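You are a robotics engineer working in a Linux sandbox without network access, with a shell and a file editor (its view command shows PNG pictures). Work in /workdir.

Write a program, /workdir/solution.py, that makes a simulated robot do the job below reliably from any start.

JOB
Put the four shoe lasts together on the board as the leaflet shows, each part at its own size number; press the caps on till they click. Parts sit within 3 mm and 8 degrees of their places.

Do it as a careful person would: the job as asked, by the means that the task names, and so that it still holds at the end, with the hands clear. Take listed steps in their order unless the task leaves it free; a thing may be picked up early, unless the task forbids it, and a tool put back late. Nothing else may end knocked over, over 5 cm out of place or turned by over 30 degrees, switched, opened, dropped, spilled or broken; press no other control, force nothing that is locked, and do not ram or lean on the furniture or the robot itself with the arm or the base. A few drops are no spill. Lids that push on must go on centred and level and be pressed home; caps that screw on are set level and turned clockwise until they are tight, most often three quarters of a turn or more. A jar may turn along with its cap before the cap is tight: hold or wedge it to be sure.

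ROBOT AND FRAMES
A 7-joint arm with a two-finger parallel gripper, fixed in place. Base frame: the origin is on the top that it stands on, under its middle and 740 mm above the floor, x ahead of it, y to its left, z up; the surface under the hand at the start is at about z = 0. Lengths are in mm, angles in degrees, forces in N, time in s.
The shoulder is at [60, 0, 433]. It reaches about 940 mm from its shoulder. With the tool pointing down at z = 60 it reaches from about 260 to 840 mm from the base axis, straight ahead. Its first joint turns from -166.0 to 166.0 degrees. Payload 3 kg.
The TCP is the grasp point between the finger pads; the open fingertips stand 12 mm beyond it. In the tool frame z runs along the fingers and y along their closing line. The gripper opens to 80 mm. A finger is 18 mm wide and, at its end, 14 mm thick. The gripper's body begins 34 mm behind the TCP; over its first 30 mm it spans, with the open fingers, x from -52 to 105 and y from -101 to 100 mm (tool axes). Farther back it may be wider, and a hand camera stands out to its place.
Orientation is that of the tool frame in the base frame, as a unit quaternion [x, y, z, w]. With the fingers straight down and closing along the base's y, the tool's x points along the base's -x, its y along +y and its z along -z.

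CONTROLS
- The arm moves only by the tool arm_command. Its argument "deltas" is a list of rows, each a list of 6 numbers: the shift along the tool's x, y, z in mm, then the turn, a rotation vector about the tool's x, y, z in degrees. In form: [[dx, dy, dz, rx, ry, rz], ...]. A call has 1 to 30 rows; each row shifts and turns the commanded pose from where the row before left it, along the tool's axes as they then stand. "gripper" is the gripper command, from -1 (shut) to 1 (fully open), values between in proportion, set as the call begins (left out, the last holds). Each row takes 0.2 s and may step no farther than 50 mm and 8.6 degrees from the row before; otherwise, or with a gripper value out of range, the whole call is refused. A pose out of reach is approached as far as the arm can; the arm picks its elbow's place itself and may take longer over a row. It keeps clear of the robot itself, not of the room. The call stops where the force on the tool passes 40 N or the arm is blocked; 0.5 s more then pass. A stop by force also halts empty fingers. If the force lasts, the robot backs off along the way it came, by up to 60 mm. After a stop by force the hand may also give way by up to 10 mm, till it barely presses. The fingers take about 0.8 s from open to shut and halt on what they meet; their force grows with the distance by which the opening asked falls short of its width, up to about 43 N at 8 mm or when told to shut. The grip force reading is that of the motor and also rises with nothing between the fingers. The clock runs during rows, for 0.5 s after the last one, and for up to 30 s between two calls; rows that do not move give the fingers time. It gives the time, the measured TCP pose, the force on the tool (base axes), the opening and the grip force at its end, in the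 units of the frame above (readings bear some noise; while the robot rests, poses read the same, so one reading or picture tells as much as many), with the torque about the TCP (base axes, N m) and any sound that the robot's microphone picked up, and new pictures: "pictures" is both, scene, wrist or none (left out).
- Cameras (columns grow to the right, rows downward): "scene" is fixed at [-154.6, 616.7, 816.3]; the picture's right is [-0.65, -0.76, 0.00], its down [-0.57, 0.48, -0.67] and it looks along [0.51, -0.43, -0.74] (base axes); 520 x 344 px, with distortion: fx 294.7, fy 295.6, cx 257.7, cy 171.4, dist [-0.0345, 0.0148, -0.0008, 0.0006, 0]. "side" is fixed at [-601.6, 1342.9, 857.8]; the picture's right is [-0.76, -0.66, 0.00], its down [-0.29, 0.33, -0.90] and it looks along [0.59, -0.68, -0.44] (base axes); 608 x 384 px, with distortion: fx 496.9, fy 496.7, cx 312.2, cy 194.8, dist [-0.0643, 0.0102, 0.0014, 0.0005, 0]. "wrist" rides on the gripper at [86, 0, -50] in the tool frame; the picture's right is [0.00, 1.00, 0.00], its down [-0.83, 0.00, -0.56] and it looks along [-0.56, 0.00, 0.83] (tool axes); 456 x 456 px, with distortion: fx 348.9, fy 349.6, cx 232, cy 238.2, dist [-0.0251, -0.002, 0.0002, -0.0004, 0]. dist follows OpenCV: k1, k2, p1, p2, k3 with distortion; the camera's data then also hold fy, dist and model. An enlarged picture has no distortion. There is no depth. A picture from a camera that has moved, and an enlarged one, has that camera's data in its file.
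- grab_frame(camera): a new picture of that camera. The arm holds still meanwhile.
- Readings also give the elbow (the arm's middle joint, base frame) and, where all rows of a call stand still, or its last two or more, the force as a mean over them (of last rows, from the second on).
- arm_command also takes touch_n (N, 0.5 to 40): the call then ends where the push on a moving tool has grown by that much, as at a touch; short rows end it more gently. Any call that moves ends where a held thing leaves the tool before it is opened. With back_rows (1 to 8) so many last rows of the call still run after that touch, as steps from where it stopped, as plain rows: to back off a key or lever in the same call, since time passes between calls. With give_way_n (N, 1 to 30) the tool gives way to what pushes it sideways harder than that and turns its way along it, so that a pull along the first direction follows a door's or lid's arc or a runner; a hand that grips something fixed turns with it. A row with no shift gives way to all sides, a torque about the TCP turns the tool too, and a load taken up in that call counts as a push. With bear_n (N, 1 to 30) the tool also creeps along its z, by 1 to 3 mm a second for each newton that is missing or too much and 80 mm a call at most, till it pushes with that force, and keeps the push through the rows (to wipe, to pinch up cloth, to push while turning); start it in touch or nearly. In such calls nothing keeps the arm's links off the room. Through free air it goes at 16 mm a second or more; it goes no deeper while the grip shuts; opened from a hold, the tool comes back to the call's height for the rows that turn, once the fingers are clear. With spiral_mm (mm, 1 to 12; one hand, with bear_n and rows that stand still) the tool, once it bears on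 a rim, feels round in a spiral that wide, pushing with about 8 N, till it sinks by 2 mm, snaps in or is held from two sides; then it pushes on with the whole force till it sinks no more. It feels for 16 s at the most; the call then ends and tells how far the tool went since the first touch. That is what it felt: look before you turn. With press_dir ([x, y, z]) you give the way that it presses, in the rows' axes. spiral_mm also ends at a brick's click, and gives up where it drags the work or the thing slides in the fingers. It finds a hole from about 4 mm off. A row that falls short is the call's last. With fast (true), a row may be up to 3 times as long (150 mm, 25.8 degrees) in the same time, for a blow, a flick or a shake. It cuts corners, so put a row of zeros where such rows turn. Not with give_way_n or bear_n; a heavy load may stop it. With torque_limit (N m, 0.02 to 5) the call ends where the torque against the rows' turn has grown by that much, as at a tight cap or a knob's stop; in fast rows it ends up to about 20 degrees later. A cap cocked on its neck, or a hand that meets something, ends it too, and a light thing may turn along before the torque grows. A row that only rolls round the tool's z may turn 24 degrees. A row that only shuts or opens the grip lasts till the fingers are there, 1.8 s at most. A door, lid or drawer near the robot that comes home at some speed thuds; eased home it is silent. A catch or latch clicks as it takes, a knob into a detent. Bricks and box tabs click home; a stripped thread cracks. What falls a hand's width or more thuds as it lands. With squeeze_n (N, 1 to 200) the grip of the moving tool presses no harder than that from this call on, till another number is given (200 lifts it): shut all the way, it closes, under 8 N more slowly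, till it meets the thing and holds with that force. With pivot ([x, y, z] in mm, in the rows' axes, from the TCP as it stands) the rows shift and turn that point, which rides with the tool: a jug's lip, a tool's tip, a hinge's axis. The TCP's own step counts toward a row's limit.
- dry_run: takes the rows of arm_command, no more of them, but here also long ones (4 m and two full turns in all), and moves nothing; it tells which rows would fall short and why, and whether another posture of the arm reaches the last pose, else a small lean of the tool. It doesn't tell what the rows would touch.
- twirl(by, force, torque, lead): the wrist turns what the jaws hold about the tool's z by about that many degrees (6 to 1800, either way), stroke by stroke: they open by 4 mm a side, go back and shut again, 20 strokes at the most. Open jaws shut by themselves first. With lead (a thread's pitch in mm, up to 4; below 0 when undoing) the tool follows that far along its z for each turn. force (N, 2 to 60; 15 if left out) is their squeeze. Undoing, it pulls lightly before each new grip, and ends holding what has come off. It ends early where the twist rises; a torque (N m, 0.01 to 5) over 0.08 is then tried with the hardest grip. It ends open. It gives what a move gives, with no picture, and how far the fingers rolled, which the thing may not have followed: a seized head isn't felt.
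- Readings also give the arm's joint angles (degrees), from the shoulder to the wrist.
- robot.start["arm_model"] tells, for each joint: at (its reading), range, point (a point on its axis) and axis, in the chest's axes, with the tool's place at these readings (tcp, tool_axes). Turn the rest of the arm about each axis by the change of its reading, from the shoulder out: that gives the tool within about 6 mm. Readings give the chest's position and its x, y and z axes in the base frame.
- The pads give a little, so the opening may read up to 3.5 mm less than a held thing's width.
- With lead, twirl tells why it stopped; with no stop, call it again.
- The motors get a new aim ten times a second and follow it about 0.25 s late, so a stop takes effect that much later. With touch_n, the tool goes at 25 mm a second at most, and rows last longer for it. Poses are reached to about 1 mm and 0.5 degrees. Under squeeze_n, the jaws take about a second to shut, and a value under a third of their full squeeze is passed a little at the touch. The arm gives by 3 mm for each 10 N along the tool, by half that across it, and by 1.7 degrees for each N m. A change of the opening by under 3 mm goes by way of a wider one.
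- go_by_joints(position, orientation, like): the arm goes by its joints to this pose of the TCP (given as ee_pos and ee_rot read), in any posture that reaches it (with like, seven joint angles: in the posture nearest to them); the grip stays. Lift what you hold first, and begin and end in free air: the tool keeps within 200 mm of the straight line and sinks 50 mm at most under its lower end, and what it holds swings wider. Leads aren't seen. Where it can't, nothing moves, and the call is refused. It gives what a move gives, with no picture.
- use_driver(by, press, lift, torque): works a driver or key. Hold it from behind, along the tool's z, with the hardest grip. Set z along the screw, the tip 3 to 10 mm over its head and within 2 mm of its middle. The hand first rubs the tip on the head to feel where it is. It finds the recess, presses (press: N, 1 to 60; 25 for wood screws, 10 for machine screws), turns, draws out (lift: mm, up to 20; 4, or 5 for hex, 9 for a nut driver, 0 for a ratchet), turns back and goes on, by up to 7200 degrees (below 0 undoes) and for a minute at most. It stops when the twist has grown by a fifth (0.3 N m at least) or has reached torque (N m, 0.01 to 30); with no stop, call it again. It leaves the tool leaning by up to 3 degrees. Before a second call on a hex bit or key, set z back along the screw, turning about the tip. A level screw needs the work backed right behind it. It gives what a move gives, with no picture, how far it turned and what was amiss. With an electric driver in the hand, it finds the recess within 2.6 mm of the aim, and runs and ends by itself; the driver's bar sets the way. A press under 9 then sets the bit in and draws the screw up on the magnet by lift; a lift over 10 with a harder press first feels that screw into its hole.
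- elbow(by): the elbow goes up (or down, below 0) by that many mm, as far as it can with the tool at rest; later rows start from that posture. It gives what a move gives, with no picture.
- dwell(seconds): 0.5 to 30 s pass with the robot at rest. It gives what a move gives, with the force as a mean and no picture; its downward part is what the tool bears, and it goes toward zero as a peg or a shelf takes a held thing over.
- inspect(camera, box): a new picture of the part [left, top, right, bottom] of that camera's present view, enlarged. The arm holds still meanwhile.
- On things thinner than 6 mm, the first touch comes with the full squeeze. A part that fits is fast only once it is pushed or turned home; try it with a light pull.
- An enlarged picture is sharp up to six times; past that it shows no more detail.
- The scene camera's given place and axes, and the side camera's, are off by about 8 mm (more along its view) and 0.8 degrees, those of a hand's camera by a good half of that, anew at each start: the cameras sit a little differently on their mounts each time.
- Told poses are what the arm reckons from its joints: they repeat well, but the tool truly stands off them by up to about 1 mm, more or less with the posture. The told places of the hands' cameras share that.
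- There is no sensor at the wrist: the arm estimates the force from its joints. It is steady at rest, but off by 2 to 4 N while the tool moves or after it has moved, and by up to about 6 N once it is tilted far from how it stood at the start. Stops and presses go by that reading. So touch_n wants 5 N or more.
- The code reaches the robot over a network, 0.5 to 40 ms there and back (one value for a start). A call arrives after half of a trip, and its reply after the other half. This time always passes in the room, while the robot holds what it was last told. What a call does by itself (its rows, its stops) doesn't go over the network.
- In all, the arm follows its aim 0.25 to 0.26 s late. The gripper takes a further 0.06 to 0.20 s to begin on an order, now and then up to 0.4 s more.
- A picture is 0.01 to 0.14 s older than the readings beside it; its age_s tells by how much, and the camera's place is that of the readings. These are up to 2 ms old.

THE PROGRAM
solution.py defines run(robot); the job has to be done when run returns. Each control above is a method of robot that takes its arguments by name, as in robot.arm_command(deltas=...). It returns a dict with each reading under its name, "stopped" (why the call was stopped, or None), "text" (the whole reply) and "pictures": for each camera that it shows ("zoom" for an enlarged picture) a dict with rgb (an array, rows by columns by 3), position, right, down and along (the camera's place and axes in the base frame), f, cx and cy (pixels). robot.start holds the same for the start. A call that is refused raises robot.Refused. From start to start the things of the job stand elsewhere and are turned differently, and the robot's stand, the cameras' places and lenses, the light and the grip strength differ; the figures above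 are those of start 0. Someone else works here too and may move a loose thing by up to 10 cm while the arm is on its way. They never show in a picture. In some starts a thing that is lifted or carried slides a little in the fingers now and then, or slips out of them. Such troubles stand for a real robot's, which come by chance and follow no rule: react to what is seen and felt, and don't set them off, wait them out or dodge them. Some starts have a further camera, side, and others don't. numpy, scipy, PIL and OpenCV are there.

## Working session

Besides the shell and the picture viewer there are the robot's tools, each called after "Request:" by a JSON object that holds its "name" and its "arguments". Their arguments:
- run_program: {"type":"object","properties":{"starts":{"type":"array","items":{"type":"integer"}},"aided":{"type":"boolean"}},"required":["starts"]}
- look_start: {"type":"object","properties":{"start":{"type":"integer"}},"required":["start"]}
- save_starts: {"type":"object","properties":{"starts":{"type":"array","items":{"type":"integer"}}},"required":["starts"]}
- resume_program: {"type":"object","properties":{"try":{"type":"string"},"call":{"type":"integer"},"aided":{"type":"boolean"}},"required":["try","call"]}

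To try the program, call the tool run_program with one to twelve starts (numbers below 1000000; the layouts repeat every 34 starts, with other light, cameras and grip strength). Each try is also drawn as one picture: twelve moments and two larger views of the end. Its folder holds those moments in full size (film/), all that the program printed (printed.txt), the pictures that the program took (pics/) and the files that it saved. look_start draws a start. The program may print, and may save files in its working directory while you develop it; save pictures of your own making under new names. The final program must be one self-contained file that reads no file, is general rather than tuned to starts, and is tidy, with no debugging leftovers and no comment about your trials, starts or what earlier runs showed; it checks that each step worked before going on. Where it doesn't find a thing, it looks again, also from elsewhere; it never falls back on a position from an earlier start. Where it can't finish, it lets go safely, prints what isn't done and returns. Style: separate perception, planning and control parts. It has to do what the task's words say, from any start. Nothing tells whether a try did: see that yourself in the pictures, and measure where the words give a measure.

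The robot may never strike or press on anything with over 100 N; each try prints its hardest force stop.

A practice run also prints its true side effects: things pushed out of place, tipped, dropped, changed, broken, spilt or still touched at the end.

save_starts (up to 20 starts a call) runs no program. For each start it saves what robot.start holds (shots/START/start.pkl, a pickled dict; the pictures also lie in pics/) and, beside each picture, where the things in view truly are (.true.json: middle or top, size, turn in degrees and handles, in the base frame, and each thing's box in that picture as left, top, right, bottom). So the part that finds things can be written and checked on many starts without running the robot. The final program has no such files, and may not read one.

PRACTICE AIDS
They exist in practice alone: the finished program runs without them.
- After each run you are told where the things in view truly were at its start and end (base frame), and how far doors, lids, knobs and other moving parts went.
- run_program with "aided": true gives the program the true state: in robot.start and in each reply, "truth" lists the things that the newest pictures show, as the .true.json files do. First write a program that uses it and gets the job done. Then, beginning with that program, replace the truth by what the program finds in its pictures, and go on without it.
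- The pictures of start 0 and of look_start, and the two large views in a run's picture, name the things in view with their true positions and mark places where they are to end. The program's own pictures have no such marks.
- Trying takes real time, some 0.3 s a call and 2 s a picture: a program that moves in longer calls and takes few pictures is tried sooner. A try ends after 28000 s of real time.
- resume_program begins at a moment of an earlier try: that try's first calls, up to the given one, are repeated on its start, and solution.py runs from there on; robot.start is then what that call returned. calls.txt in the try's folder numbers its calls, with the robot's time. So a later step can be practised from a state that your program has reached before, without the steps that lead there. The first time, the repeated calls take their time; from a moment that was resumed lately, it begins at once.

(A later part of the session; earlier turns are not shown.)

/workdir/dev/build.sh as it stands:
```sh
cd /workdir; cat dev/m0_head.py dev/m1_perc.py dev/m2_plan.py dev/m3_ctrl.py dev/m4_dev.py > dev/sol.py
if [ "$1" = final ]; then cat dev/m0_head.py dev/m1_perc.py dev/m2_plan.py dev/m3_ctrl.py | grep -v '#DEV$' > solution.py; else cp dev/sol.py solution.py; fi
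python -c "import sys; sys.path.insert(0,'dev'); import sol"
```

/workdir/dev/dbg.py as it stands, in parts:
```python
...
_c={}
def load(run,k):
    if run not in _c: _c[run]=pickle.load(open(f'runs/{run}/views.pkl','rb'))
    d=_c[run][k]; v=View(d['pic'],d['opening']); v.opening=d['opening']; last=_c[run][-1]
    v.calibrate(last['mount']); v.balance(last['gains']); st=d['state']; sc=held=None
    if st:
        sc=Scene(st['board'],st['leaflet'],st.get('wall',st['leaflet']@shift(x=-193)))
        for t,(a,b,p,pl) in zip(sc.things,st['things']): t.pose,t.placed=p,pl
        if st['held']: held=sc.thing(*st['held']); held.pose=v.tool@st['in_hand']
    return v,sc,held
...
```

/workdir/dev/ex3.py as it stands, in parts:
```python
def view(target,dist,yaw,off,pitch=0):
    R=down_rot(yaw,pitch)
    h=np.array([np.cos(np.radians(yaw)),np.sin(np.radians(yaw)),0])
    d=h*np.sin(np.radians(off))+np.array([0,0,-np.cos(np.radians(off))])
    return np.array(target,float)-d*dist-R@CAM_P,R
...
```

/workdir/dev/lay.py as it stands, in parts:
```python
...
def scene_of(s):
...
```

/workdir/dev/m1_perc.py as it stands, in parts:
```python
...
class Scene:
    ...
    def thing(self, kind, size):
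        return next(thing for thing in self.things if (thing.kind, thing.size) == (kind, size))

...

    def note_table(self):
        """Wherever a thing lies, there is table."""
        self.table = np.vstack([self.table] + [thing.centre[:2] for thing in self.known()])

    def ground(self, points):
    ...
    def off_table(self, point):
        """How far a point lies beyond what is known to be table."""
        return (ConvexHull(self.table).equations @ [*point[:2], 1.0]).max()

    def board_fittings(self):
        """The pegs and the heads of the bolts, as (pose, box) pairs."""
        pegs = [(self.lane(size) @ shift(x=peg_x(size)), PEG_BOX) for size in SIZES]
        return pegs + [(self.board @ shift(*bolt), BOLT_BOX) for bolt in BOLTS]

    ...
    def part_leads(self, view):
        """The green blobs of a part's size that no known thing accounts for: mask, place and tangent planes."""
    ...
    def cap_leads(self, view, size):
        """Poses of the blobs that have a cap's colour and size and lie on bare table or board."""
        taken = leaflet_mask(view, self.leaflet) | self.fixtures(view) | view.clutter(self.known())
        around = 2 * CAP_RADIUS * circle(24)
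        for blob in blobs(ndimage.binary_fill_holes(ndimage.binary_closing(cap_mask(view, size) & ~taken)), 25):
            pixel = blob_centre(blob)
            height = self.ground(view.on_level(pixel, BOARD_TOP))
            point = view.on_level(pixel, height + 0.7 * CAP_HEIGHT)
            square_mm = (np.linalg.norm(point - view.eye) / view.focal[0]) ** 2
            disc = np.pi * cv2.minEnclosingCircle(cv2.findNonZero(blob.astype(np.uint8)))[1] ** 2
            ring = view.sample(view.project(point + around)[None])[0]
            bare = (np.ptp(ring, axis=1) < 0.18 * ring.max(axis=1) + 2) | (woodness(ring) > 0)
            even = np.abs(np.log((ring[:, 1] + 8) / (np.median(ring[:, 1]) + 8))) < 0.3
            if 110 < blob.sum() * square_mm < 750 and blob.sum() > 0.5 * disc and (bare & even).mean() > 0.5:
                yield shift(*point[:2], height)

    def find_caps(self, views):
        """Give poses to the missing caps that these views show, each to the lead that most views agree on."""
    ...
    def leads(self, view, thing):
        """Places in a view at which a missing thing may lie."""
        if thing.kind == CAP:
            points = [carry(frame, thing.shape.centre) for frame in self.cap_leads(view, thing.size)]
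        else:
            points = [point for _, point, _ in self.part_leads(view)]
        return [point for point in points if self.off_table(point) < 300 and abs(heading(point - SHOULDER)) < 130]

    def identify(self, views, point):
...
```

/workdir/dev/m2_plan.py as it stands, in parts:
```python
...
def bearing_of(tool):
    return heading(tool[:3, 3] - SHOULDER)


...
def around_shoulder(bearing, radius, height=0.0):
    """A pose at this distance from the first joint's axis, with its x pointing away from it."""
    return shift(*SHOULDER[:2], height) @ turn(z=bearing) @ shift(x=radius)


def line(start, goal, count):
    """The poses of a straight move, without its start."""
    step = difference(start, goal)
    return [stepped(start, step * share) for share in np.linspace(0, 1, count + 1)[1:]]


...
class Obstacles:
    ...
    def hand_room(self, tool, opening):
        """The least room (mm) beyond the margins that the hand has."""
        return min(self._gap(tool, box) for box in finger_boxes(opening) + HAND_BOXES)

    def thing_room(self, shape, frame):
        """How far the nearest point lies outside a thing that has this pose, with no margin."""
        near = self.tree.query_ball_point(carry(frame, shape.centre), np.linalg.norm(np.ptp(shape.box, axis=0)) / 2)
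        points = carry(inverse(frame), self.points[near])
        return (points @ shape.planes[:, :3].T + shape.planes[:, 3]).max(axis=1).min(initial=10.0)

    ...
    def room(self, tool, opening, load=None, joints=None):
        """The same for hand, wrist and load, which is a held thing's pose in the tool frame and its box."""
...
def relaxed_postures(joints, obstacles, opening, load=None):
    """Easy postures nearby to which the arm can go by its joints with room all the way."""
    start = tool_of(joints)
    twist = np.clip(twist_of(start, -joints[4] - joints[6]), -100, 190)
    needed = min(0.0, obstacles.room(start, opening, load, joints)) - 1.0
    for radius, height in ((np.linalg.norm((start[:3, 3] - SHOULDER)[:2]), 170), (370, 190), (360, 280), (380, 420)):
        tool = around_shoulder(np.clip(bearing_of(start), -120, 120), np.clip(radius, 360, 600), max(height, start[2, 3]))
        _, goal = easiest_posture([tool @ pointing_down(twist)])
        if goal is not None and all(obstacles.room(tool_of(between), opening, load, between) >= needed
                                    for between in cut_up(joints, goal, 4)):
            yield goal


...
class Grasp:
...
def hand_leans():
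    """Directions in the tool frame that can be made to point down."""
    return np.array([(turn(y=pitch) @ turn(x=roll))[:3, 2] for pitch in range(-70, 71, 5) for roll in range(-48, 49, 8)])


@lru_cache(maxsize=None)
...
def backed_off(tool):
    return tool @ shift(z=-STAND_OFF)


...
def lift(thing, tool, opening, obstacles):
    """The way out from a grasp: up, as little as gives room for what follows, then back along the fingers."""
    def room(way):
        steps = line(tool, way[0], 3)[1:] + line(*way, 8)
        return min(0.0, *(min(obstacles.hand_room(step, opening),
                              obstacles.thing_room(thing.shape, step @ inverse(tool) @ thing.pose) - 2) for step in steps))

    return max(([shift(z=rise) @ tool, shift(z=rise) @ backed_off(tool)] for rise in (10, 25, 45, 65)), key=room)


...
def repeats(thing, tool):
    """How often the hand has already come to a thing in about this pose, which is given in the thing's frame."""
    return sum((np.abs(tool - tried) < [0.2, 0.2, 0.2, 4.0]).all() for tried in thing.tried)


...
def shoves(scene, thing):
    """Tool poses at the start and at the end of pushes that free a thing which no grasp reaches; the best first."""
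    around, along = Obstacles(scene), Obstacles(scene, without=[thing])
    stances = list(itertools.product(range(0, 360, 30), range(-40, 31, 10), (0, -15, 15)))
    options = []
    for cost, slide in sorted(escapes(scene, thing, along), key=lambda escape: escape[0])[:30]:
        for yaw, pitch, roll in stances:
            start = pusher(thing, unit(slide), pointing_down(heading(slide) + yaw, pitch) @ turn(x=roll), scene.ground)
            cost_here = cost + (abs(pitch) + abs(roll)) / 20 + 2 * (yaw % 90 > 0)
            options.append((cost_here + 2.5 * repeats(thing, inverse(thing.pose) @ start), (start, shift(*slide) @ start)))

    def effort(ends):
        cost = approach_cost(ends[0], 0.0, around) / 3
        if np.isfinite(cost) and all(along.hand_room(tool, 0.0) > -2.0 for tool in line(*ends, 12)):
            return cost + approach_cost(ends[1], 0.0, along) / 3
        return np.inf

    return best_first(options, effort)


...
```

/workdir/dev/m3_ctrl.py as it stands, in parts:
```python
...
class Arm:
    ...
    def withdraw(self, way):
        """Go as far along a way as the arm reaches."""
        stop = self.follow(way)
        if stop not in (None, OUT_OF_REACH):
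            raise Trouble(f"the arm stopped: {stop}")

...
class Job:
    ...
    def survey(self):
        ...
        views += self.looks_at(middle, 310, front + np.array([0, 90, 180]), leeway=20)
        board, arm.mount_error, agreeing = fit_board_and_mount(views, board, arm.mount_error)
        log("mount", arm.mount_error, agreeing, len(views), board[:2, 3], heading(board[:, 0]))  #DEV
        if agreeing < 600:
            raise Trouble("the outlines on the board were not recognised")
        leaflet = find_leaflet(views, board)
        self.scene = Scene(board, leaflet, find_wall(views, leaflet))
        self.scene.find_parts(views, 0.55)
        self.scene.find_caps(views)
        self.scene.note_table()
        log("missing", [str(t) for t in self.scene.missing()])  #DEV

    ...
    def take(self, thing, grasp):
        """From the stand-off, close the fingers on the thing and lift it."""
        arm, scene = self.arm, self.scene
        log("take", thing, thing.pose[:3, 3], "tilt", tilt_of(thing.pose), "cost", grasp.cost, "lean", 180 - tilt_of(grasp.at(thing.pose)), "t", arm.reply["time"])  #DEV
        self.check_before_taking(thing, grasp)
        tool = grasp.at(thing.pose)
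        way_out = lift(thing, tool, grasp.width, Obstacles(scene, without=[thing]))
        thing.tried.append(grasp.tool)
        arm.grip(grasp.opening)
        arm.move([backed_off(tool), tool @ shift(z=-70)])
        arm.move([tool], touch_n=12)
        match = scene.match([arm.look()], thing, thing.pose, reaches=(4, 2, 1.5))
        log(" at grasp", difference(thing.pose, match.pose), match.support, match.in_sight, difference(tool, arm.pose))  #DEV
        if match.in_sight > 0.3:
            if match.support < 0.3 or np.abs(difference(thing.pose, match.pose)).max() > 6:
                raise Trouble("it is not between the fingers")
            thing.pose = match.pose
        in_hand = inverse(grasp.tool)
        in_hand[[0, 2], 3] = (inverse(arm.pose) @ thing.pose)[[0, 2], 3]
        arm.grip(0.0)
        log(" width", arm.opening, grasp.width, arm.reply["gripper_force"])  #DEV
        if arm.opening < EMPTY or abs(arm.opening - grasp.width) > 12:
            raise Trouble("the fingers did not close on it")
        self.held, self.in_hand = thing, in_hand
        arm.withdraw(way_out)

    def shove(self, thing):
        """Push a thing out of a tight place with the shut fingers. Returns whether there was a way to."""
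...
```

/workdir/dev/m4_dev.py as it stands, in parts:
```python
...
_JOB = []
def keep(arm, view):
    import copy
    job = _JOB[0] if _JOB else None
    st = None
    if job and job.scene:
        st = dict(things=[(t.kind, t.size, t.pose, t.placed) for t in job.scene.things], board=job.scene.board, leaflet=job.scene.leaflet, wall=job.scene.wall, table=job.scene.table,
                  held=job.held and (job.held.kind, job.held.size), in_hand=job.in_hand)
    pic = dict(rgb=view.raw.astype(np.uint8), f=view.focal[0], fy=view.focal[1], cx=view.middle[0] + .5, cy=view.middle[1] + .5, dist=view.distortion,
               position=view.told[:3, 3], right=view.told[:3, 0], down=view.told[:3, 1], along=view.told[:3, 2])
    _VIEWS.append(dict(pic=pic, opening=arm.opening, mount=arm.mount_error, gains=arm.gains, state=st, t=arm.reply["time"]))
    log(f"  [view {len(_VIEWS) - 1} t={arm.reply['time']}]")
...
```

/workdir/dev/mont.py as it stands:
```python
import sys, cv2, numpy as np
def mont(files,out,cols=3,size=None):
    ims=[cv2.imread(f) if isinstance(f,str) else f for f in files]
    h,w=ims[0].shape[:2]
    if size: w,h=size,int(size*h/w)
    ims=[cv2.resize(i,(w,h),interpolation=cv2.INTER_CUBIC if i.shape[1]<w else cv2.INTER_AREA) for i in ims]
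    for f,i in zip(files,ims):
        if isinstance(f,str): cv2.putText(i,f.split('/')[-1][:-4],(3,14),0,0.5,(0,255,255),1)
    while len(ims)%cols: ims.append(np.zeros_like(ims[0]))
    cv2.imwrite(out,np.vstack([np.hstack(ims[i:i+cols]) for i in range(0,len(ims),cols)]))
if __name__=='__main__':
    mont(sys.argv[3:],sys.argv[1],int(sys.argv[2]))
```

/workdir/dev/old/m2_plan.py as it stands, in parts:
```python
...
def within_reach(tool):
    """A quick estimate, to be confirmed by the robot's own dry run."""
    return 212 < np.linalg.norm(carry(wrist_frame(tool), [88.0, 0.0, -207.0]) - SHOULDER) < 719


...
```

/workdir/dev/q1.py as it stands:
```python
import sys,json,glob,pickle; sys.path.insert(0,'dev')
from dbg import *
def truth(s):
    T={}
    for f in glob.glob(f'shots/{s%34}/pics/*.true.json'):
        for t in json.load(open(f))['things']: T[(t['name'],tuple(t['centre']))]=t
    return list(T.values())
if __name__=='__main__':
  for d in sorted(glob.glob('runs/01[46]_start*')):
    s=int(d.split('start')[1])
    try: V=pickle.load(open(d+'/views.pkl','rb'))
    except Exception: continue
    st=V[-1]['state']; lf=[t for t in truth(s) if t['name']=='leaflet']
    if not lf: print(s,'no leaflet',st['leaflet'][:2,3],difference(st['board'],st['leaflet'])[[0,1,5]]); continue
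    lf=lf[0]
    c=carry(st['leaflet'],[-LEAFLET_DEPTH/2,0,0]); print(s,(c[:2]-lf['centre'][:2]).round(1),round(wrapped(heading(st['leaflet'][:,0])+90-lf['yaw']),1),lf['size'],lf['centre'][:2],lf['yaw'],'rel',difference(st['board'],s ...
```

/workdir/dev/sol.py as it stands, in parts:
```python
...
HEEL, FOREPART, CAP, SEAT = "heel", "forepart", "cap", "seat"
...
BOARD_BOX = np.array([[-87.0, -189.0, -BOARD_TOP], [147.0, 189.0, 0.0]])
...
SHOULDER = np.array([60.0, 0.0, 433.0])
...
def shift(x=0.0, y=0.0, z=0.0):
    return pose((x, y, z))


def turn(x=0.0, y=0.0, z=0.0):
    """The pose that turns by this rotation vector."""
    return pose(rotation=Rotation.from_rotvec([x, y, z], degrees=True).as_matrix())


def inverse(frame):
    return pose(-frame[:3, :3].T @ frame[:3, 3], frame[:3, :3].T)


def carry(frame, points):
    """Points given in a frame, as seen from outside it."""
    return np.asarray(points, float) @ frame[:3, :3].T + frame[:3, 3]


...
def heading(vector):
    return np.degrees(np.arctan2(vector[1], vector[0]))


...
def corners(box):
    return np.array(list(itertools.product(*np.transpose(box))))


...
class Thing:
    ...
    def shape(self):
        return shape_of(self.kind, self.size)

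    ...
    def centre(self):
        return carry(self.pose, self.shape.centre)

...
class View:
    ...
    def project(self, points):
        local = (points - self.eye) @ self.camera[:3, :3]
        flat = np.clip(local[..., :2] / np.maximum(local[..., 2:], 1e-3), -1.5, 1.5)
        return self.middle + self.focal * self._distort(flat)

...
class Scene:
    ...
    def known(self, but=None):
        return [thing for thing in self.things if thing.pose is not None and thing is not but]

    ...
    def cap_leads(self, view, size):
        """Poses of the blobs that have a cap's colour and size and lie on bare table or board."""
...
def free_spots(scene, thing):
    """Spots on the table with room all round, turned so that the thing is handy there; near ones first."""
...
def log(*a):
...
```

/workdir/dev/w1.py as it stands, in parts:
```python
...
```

View /workdir/pics/a.png

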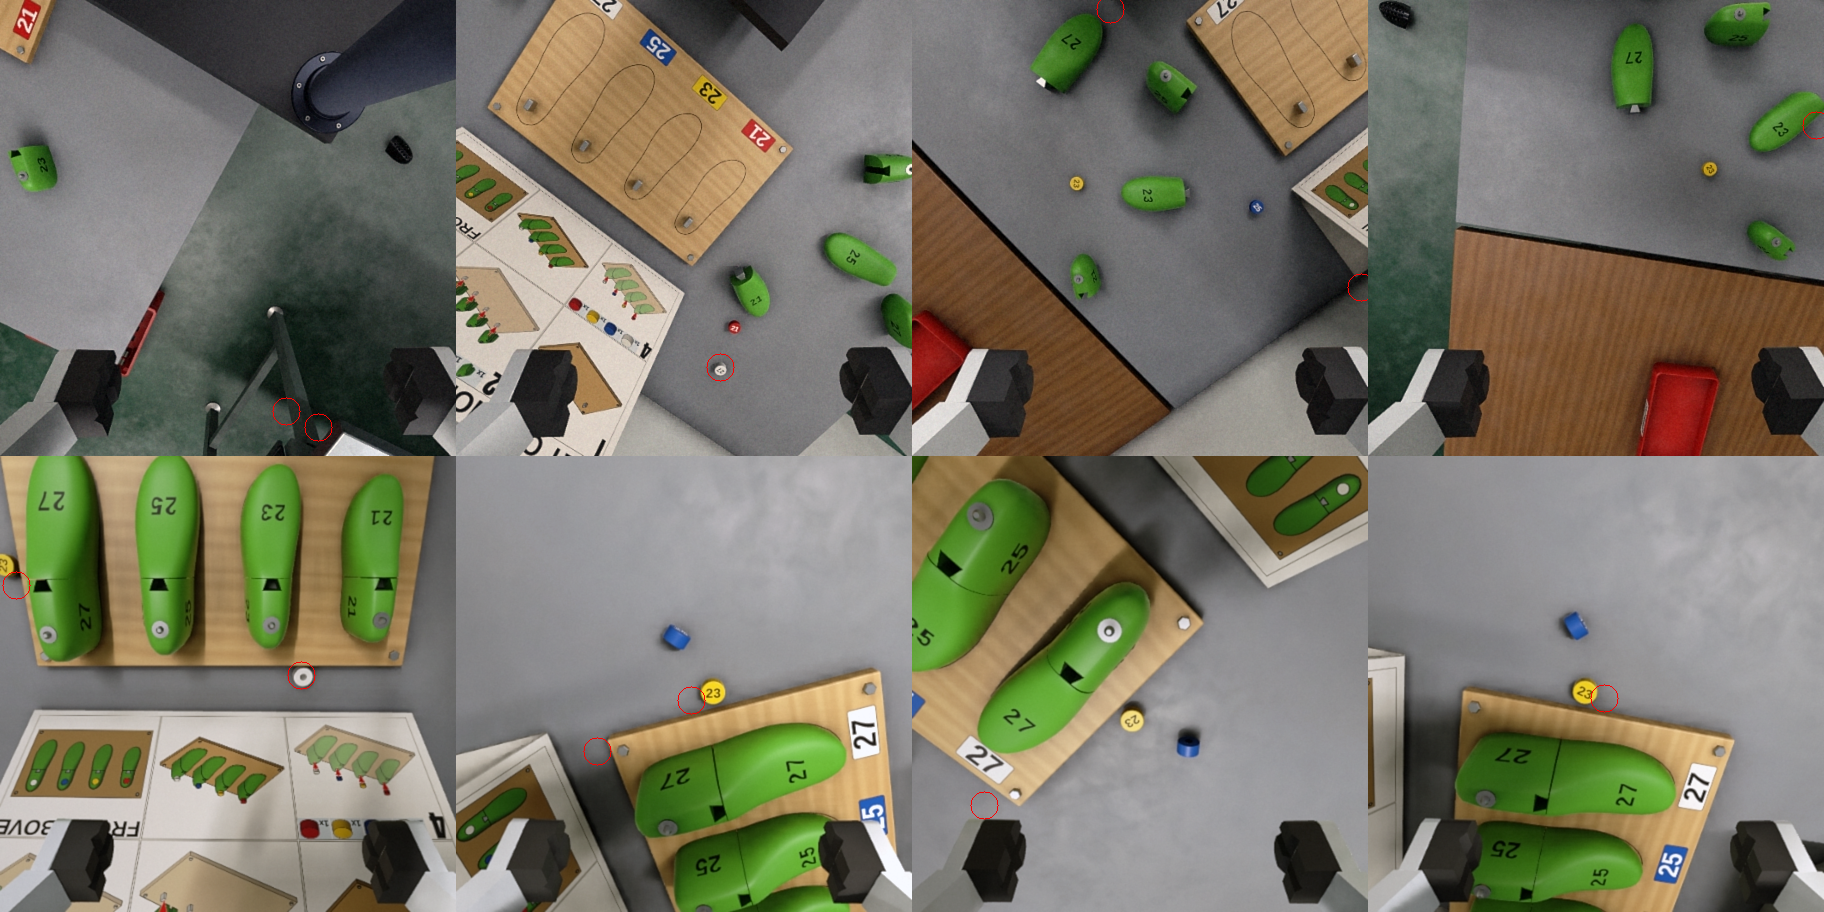

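```bash
cd /workdir && export OMP_NUM_THREADS=1 OPENBLAS_NUM_THREADS=1 && python - <<'E'
import re
p='dev/m1_perc.py'; s=open(p).read()
s=s.replace("""            even = np.abs(np.log((ring[:, 1] + 8) / (np.median(ring[:, 1]) + 8))) < 0.3
            if 110 < blob.sum() * square_mm < 750 and blob.sum() > 0.5 * disc and (bare & even).mean() > 0.5:
""","""            bare &= np.abs(np.log((ring[:, 1] + 8) / (np.median(ring[:, 1]) + 8))) < 0.3
            bare &= np.abs(np.log((ring + 8) / (np.median(view.rgb[blob], axis=0) + 8))).max(axis=1) > 0.3
            if 110 < blob.sum() * square_mm < 750 and blob.sum() > 0.5 * disc and bare.mean() > 0.5:
""")
open(p,'w').write(s)
p='dev/m2_plan.py'; s=open(p).read()
s=s.replace("""    for radius, height in ((np.linalg.norm((start[:3, 3] - SHOULDER)[:2]), 170), (370, 190), (360, 280), (380, 420)):
        tool = around_shoulder(np.clip(bearing_of(start), -120, 120), np.clip(radius, 360, 600), max(height, start[2, 3]))
""","""    bearing = np.clip(bearing_of(start), -120, 120)
    for radius, height in ((np.linalg.norm((start[:3, 3] - SHOULDER)[:2]), 170), (370, 190), (360, 280), (380, 420)):
        tool = around_shoulder(bearing, np.clip(radius, 360, 600), max(height, start[2, 3]))
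""")
s=s.replace("""    return np.array([(turn(y=pitch) @ turn(x=roll))[:3, 2] for pitch in range(-70, 71, 5) for roll in range(-48, 49, 8)])
""","""    return np.array([(turn(y=pitch) @ turn(x=roll))[:3, 2]
                     for pitch, roll in itertools.product(range(-70, 71, 5), range(-48, 49, 8))])
""")
s=s.replace("""    def room(way):
        steps = line(tool, way[0], 3)[1:] + line(*way, 8)
        return min(0.0, *(min(obstacles.hand_room(step, opening),
                              obstacles.thing_room(thing.shape, step @ inverse(tool) @ thing.pose) - 2) for step in steps))

    return max(([shift(z=rise) @ tool, shift(z=rise) @ backed_off(tool)] for rise in (10, 25, 45, 65)), key=room)
""","""    def room(step):
        load_room = obstacles.thing_room(thing.shape, step @ inverse(tool) @ thing.pose) - 2
        return min(0.0, obstacles.hand_room(step, opening), load_room)

    ways = ([shift(z=rise) @ tool, shift(z=rise) @ backed_off(tool)] for rise in (10, 25, 45, 65))
    return max(ways, key=lambda way: min(map(room, line(tool, way[0], 3)[1:] + line(*way, 8))))
""")
s=s.replace("""            cost_here = cost + (abs(pitch) + abs(roll)) / 20 + 2 * (yaw % 90 > 0)
            options.append((cost_here + 2.5 * repeats(thing, inverse(thing.pose) @ start), (start, shift(*slide) @ start)))
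""","""            extra = (abs(pitch) + abs(roll)) / 20 + 2 * (yaw % 90 > 0) + 2.5 * repeats(thing, inverse(thing.pose) @ start)
            options.append((cost + extra, (start, shift(*slide) @ start)))
""")
open(p,'w').write(s)
E
awk 'length>120 && !/#DEV$/{print FILENAME": "FNR": "length}' dev/m[0-3]_*.py; sh dev/build.sh; timeout 550 python dev/w1.py
```

```text
dev/m2_plan.py: 472: 122
165 [array([490., 235.])]
166 [array([483., 235.])]
167 [array([459.,  68.])]
168 [array([461.,  67.])]
169 []
170 []
171 []
172 []
173 []
174 []
175 [array([459.,  67.])]
176 [array([460.,  68.])]
177 []
178 []
179 []
180 [array([460.,  67.])]
181 [array([461.,  66.])]
182 [array([460.,  65.])]
183 [array([460.,  66.])]
184 []
185 []
016_start1 10 [0.0, 0.0, 0.0, 0.0] [True, True, True, True]
016_start12 10 [0.0, 0.0, 0.0, 0.2] [True, True, True, True]
016_start20 10 [0.0, 0.0, 0.0, 0.0] [True, True, True, True]
016_start27 10 [0.0, 0.0, 0.0, 1064.3] [True, True, True, True]
016_start3 10 [0.0, 0.0, 0.0, 0.0] [True, True, True, True]
016_start4 10 [0.0, 0.0, 0.0, 0.0] [True, True, True, True]
017_start1 10 [0.0, 0.0, 0.0, 0.0] [True, True, True, True]
017_start12 10 [0.0, 0.0, 0.0, 0.5] [True, True, True, True]
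017_start4 10 [0.0, 0.0, 0.0, 0.0] [True, True, True, True]
018_start18 10 [None, 0.0, 0.0, 0.2] [False, True, True, True]
018_start2 10 [0.0, 0.0, 0.0, 0.0] [True, True, True, True]
018_start22 10 [0.0, 0.0, 0.0, 0.2] [True, True, True, True]
018_start27 10 [0.0, 0.0, 0.0, 0.2] [True, True, True, True]
018_start29 10 [0.0, 0.0, 0.0, 0.1] [True, True, True, True]
018_start7 10 [0.0, 0.4, 0.0, 0.2] [True, True, True, True]
019_start13 10 [0.0, 0.0, 0.0, 0.0] [True, True, True, True]
019_start15 10 [0.0, 0.0, 0.0, 0.1] [True, True, True, True]
019_start18 10 [None, 0.0, None, 0.0] [False, True, False, True]
019_start22 10 [0.0, 0.0, 0.0, 0.0] [True, True, True, True]
019_start5 10 [0.0, 0.0, 0.0, 0.0] [True, True, True, True]
019_start7 10 [0.0, 0.2, 0.0, 0.1] [True, True, True, True]
020_start0 10 [0.0, 0.0, 0.0, 0.0] [True, True, True, True]
020_start1 10 [0.1, 0.0, 0.0, 0.0] [True, True, True, True]
020_start14 10 [0.0, 0.0, 0.0, 0.0] [True, True, True, True]
020_start8 10 [0.0, 0.0, 0.0, 0.0] [True, True, True, True]
```

```bash
cd /workdir && export OMP_NUM_THREADS=1 OPENBLAS_NUM_THREADS=1 && cat > dev/w3.py <<'E'
import sys; sys.path.insert(0,'dev')
from dbg import *
import glob,os,dbg
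for d in sorted(glob.glob('runs/01[6-9]_*')+glob.glob('runs/020_*')):
    r=os.path.basename(d)
    _,sc,_=load(r,10); c=sc.thing(CAP,27); old=c.pose; c.pose=None; good=[];bad=[]
    for k in range(10):
        v=load(r,k)[0]
        for f in sc.cap_leads(v,27):
            p=v.project(carry(f,[0,0,9.])).round().astype(int); b=np.percentile(v.rgb[max(0,p[1]-4):p[1]+5,max(0,p[0]-4):p[0]+5].min(2),75)
            (good if np.linalg.norm(f[:3,3]-old[:3,3])<12 else bad).append((int(b),)+(() if np.linalg.norm(f[:3,3]-old[:3,3])<12 else tuple(f[:2,3].round().astype(int).tolist())))
    print(r,good,bad); dbg._c.clear()
E
python dev/w3.py
```

```text
016_start1 [(199,), (211,)] []
016_start12 [(143,), (162,), (191,)] []
016_start20 [(222,), (223,)] [(70, -483, 639)]
016_start27 [(203,)] [(73, -483, 640)]
016_start3 [(203,), (194,)] [(208, -190, 644)]
016_start4 [(199,), (191,)] []
017_start1 [(200,), (209,)] []
017_start12 [(141,), (163,), (193,)] []
017_start4 [(199,), (190,)] [(209, -170, 622)]
018_start18 [(189,), (190,), (199,)] []
018_start2 [(204,), (186,)] []
018_start22 [(197,)] []
018_start27 [(191,)] []
018_start29 [(174,), (156,), (179,), (138,)] []
018_start7 [(101,), (97,), (82,)] []
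019_start13 [(168,), (193,)] []
019_start15 [(208,), (209,), (225,)] []
019_start18 [(189,), (187,), (196,)] [(189, 60, -360)]
019_start22 [(194,)] []
019_start5 [(247,), (247,), (247,), (247,)] [(117, -493, 659)]
019_start7 [(102,), (94,), (79,), (85,)] []
020_start0 [(197,), (186,), (202,)] []
020_start1 [(202,), (207,)] []
020_start14 [(195,), (208,), (203,)] [(27, 186, 158)]
020_start8 [(179,), (180,)] []
```

```bash
cd /workdir && cat dev/p7.py; cat dev/p10.py; ls dev
```

```text
import sys; sys.path.insert(0,'dev')
from lay import *
for s in map(int,sys.argv[1:]):
    sc=scene_of(s); out=[]; t=time.time()
    for kind in (HEEL,FOREPART,CAP):
        due=[th for th in sc.things if th.kind==kind and th.pose is not None]
        while due:
            th,g=next(((th,g) for th in due if (g:=next(pick_plans(sc,th,True),None))),(due[0],None))
            if g is None:
                g=next(pick_plans(sc,th,False),None); out.append(f"{th} {th.centre[:2].round()} "+(f'MOVE {g.cost:.1f}' if g else 'NONE '+str([str(b) for b in blockers(sc,th)])))
            due.remove(th); th.pose=goal_of(sc,th); th.placed=True
    if out: print(s,out,round(time.time()-t,1))
"""Monte Carlo: dropped things at rest; how many have a plan."""
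import sys; sys.path.insert(0,'dev')
from lay import *
import sol
sol.log=lambda *a:None
def rest_down(shape,rng):
    H=shape.hull-shape.mass; d=unit(rng.normal(size=3)); h=(H@d).max()
    for st in (0.15,0.06,0.02,0.005):
        for _ in range(60):
            c=unit(d+st*rng.normal(size=(12,3))); hh=(H@c.T).max(axis=0)
            if hh.min()<h: d,h=c[hh.argmin()],hh.min()
    return d
def drop(seed,kind):
    rng=np.random.default_rng(seed); s=int(rng.integers(34)); sc=scene_of(s)
    order=[HEEL,FOREPART,CAP]; size=int(rng.choice(SIZES)); th=sc.thing(kind,size)
    for t in sc.things:
        if t is not th and (order.index(t.kind)<order.index(kind) or (t.kind==kind and rng.random()<.5)):
            t.pose=goal_of(sc,t); t.placed=True
    if th.pose is None: th.pose=shift(300,300)
    a,b=th.centre,goal_of(sc,th)[:3,3]; ob=Obstacles(sc,without=[th],margin=0.)
    for _ in range(500):
        u=rng.random(); ba,bb=heading(a-SHOULDER),heading(b-SHOULDER); ra,rb=(np.linalg.norm((p-SHOULDER)[:2]) for p in (a,b))
        p=around_shoulder(ba+(bb-ba)*u,max(330,ra+(rb-ra)*u))[:3,3]+np.r_[rng.normal(size=2)*rng.choice([30,60,110]),0]
        d=rest_down(th.shape,rng) if rng.random()<.7 else np.array([0,0,-1.])
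        if d[2]<-.99: d=np.array([0,0,-1.])
        F=turn(z=rng.uniform(0,360))@levelling(d); F=shift(*(p-carry(F,th.shape.mass))[:2],-carry(F,th.shape.hull)[:,2].min())@F
        g=sc.ground(carry(F,th.shape.hull))
        if g.min()!=g.max(): continue
        F=shift(z=g.max())@F
        if ob.tree.query(carry(F,th.shape.skin[::3]))[0].min()<4.5 or (box_distance(carry(inverse(F),ob.points),th.shape.box)<-4).any(): continue
        L=carry(inverse(sc.leaflet),p)
        if L[0]<0 and abs(L[1])<215 or carry(ob.to_wall,p)[0]<30 or np.linalg.norm(p[:2]-SHOULDER[:2])<130 or p[0]<0: continue
        if any(box_distance(carry(inverse(o.pose),p+[0,0,20]),o.shape.box)<0 for o in sc.known(but=th)): continue
        th.pose=F; return s,sc,th
if __name__=='__main__':
    kind=sys.argv[1]; bad=[]; N=range(int(sys.argv[2]),int(sys.argv[3])) if len(sys.argv)==4 else list(map(int,sys.argv[2].split(',')))
    for seed in N:
        s,sc,th=drop(seed,kind)
        if not (next(pick_plans(sc,th,True),None) or next(pick_plans(sc,th,False),None) or next(blockers(sc,th),None) or next(shoves(sc,th),None)):
            bad.append(seed); print(seed,'lay',s,th,th.centre.round(),'board',carry(inverse(sc.board),th.centre).round(),'leaf',carry(inverse(sc.leaflet),th.centre)[0].round(),'up',th.pose[2,:3].round(1),flush=True)
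    print(kind,len(bad),'of',len(N),','.join(map(str,bad)))
board0.pkl
board0b.pkl
build.sh
cam.py
d2.py
d3.py
d4.py
d5.py
dbg.py
ex1.py
ex2.py
ex3.py
ex4.py
ex5.py
ex6.py
ex7.py
exlib.py
fitshape.py
fitshape2.py
kin.py
lay.pkl
lay.py
lg.sh
m0_head.py
m1_perc.py
m2_plan.py
m3_ctrl.py
m4_dev.py
mont.py
old
old2
p1.py
p10.py
p11.py
p2.py
p3.py
p4.py
p5.py
p6.py
p7.py
p8.py
p8fn.py
p9.py
q1.py
q2.py
q3.py
q4.py
q5.py
q6.py
q7.py
q8.py
q9.py
refit.py
shape0.pkl
shape1.pkl
sol.py
t1.py
t2.py
t3.py
t4.py
t5.py
t6.py
t7.py
t8.py
w1.py
w2.py
w3.py
x1.py
x2.py
```

```bash
cd /workdir && export OMP_NUM_THREADS=1 OPENBLAS_NUM_THREADS=1 && cat dev/lay.py && cat > dev/w4.py <<'E'
import sys; sys.path.insert(0,'dev')
from lay import *
for s in range(34):
    sc=scene_of(s); th=max((t for t in sc.known() if t.kind==FOREPART),key=lambda t:t.size); out=[]
    for kinds in ((HEEL,FOREPART,CAP),(HEEL,FOREPART)):
        sc.table=np.vstack([carry(sc.board, corners(BOARD_BOX))[:, :2]]+[t.centre[:2] for t in sc.known() if t.kind in kinds])
        out.append([len(free_spots(sc,t))//7 for t in (sc.thing(HEEL,27),th) if t.pose is not None])
    print(s,out)
E
python dev/w4.py
```

```text
import sys; sys.path.insert(0,'dev')
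from q1 import *
import os
def build():
    out={}
    for s in range(34):
        st=pickle.load(open(f'shots/{s}/start.pkl','rb')); V=[]
        for c in ('scene','wrist'):
            v=View(st['pictures'][c],80.)
            if c=='scene': v.fingers=[(shift(z=5000),finger_boxes(80)[0])]
            V.append(v)
        g=grey_gains(V)
        for v in V: v.balance(g)
        T=truth(s); lf=[t for t in T if t['name']=='leaflet']; b=rough_board(V)
        F=shift(*lf[0]['centre'][:2])@turn(z=lf[0]['yaw']-90)@shift(x=LEAFLET_DEPTH/2) if lf else None
        if b is None and F is None: print(s,'nothing'); continue
        if b is None: b=F@shift(133,0,14); print(s,'no board')
        if F is None: F=find_leaflet(V,b)
        out[s]=(b,F,T)
    pickle.dump(out,open('dev/lay.pkl','wb'))
def scene_of(s):
    b,F,T=pickle.load(open('dev/lay.pkl','rb'))[s]; sc=Scene(b,F,F@shift(x={13:-235}.get(s,-200))); caps=list(SIZES)
    for t in T:
        if t['name']=='size cap': sc.thing(CAP,caps.pop()).pose=shift(*t['centre'][:2])
        elif t['name']!='leaflet':
            k=HEEL if 'heel' in t['name'] else FOREPART
            z=min(SIZES,key=lambda z:abs(np.ptp(shape_of(k,z).box[:,0])-t['size'][1])); th=sc.thing(k,z)
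            th.pose=shift(*t['centre'][:2])@turn(z=t['yaw']-90)@shift(x=-th.shape.box[:,0].mean())
    sc.note_table(); return sc
if __name__=='__main__':
    build()
    sc=scene_of(20); print([(str(t),t.pose[:2,3].round(),round(heading(t.pose[:,0]))) for t in sc.known()][4:8])
    v,sc,_=load('016_start20',11); print([(str(t),t.pose[:2,3].round(),round(heading(t.pose[:,0]))) for t in sc.known()][4:8])
0 [[10, 10], [10, 9]]
1 [[10, 10], [10, 6]]
2 [[10, 10], [10, 10]]
3 [[10, 10], [10, 10]]
4 [[10, 2], [9, 1]]
5 [[10, 10], [10, 10]]
6 [[10, 10], [10, 10]]
7 [[10, 10], [10, 10]]
8 [[10, 10], [10, 9]]
9 [[10, 7], [10, 7]]
10 [[10, 6], [10, 5]]
11 [[10, 10], [10, 10]]
12 [[10, 10], [10, 8]]
13 [[10, 10], [10, 10]]
14 [[10, 10], [10, 4]]
15 [[10, 1], [10, 1]]
16 [[10, 10], [10, 10]]
17 [[10, 10], [8, 6]]
18 [[10, 10], [10, 10]]
19 [[10, 8], [10, 7]]
20 [[10, 8], [10, 8]]
21 [[10, 8], [10, 3]]
22 [[10, 10], [10, 10]]
23 [[10, 8], [9, 5]]
24 [[10, 9], [10, 7]]
25 [[10, 5], [10, 5]]
26 [[10, 10], [10, 10]]
27 [[10, 2], [10, 2]]
28 [[10, 10], [9, 8]]
29 [[10, 3], [10, 2]]
30 [[10, 9], [10, 5]]
31 [[10, 10], [10, 10]]
32 [[10, 10], [10, 10]]
33 [[10, 10], [7, 1]]
```

```bash
cd /workdir && export OMP_NUM_THREADS=1 OPENBLAS_NUM_THREADS=1 && cat > dev/w4.py <<'E'
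import sys; sys.path.insert(0,'dev')
from lay import *
o=[]
for s in range(34):
    sc=scene_of(s)
    sc.table=np.vstack([carry(sc.board, corners(BOARD_BOX))[:, :2]]+[t.centre[:2] for t in sc.known() if t.kind!=CAP])
    o.append((round(max(sc.off_table(t.centre) for t in sc.known())),round(max(np.linalg.norm((t.centre-SHOULDER)[:2]) for t in sc.known())),round(max(abs(heading(t.centre-SHOULDER)) for t in sc.known()))))
print(o)
E
python dev/w4.py
python - <<'E'
p='dev/m1_perc.py'; s=open(p).read()
s=s.replace('''    def note_table(self):
        """Wherever a thing lies, there is table."""
        self.table = np.vstack([self.table] + [thing.centre[:2] for thing in self.known()])
''','''    def note_table(self, things):
        """Wherever a thing lies, there is table."""
        self.table = np.vstack([self.table] + [thing.centre[:2] for thing in things])
''')
s=s.replace('''            if 110 < blob.sum() * square_mm < 750 and blob.sum() > 0.5 * disc and bare.mean() > 0.5:
                yield shift(*point[:2], height)
''','''            cap_sized = 110 < blob.sum() * square_mm < 750 and blob.sum() > 0.5 * disc
            if cap_sized and bare.mean() > 0.5 and self.within_reach(point):
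                yield shift(*point[:2], height)
''')
s=s.replace('''            points = [carry(frame, thing.shape.centre) for frame in self.cap_leads(view, thing.size)]
        else:
            points = [point for _, point, _ in self.part_leads(view)]
        return [point for point in points if self.off_table(point) < 300 and abs(heading(point - SHOULDER)) < 130]
''','''            return [carry(frame, thing.shape.centre) for frame in self.cap_leads(view, thing.size)]
        return [point for _, point, _ in self.part_leads(view) if self.within_reach(point)]
''')
s=s.replace('''    def board_fittings(self):
''','''    def within_reach(self, point):
        """Whether a point is on or near the table and in front of the arm."""
        offset = (point - SHOULDER)[:2]
        return self.off_table(point) < 400 and np.linalg.norm(offset) < 820 and abs(heading(offset)) < 130

    def board_fittings(self):
''')
open(p,'w').write(s)
p='dev/m3_ctrl.py'; s=open(p).read()
s=s.replace('''        self.scene.find_caps(views)
        self.scene.note_table()
''','''        self.scene.note_table(self.scene.known())
        self.scene.find_caps(views)
''')
s=s.replace('''        self.held, self.in_hand = thing, in_hand
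        arm.withdraw(way_out)
''','''        self.held, self.in_hand = thing, in_hand
        scene.note_table([thing])
        arm.withdraw(way_out)
''')
open(p,'w').write(s)
p='dev/m2_plan.py'; s=open(p).read()
s=s.replace("""            extra = (abs(pitch) + abs(roll)) / 20 + 2 * (yaw % 90 > 0) + 2.5 * repeats(thing, inverse(thing.pose) @ start)
            options.append((cost + extra, (start, shift(*slide) @ start)))
""","""            askew = (abs(pitch) + abs(roll)) / 20 + 2 * (yaw % 90 > 0)
            again = 2.5 * repeats(thing, inverse(thing.pose) @ start)
            options.append((cost + askew + again, (start, shift(*slide) @ start)))
""")
open(p,'w').write(s)
p='dev/lay.py'; s=open(p).read(); s=s.replace("sc.note_table()","sc.note_table(sc.known())"); open(p,'w').write(s)
p='dev/dbg.py'; s=open(p).read(); s=s.replace("        if st['held']:","        sc.table=st.get('table',sc.table) if len(st.get('table',[]))>8 else np.vstack([sc.table]+[t.centre[:2] for t in sc.known()])\n        if st['held']:"); open(p,'w').write(s)
E
sh dev/build.sh; timeout 500 python dev/w1.py | tail -25 | awk '{$1=$1};1' | tr '\n' ';'
```

```text
[(178, 643, 88), (168, 686, 94), (201, 754, 116), (186, 583, 94), (184, 625, 78), (139, 724, 76), (175, 702, 88), (83, 574, 84), (136, 683, 108), (143, 676, 119), (128, 759, 79), (38, 639, 118), (123, 632, 99), (3, 641, 86), (219, 656, 95), (60, 620, 69), (0, 615, 90), (150, 652, 80), (137, 640, 90), (89, 705, 90), (0, 799, 77), (146, 615, 74), (108, 691, 84), (118, 672, 106), (73, 638, 130), (67, 620, 93), (139, 695, 91), (150, 696, 80), (199, 699, 111), (177, 594, 77), (133, 633, 115), (0, 592, 82), (37, 714, 73), (199, 661, 90)]
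016_start1 10 [0.0, 0.0, 0.0, 0.0] [True, True, True, True];016_start12 10 [0.0, 0.0, 0.0, 0.2] [True, True, True, True];016_start20 10 [0.0, 0.0, 0.0, 0.0] [True, True, True, True];016_start27 10 [0.0, 0.0, 0.0, 0.0] [True, True, True, True];016_start3 10 [0.0, 0.0, 0.0, 0.0] [True, True, True, True];016_start4 10 [0.0, 0.0, 0.0, 0.0] [True, True, True, True];017_start1 10 [0.0, 0.0, 0.0, 0.0] [True, True, True, True];017_start12 10 [0.0, 0.0, 0.0, 0.5] [True, True, True, True];017_start4 10 [0.0, 0.0, 0.0, 0.0] [True, True, True, True];018_start18 10 [None, 0.0, 0.0, 0.2] [False, True, True, True];018_start2 10 [0.0, 0.0, 0.0, 0.0] [True, True, True, True];018_start22 10 [0.0, 0.0, 0.0, 0.2] [True, True, True, True];018_start27 10 [0.0, 0.0, 0.0, 0.2] [True, True, True, True];018_start29 10 [0.0, 0.0, 0.0, 0.1] [True, True, True, True];018_start7 10 [0.0, 0.4, 0.0, 0.2] [True, True, True, True];019_start13 10 [0.0, 0.0, 0.0, 0.0] [True, True, True, True];019_start15 10 [0.0, 0.0, 0.0, 0.1] [True, True, True, True];019_start18 10 [None, 0.0, None, 0.0] [False, True, False, True];019_start22 10 [0.0, 0.0, 0.0, 0.0] [True, True, True, True];019_start5 10 [0.0, 0.0, 0.0, 0.0] [True, True, True, True];019_start7 10 [0.0, 0.2, 0.0, 0.1] [True, True, True, True];020_start0 10 [0.0, 0.0, 0.0, 0.0] [True, True, True, True];020_start1 10 [0.1, 0.0, 0.0, 0.0] [True, True, True, True];020_start14 10 [0.0, 0.0, 0.0, 0.0] [True, True, True, True];020_start8 10 [0.0, 0.0, 0.0, 0.0] [True, True, True, True];
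```

```bash
cd /workdir && sed -i 's/np.linalg.norm(offset) < 820 and abs(heading(offset)) < 130/np.linalg.norm(offset) < 830 and abs(heading(offset)) < 145/' dev/m1_perc.py && python - <<'E'
p='dev/m4_dev.py'; s=open(p).read()
s=s.replace("def keep(arm, view):\n","def keep(arm, view):\n    if arm.reply['time'] > 3600: raise RuntimeError('practice time cap')\n")
open(p,'w').write(s)
E
sh dev/build.sh
```

```text
(no output)
```

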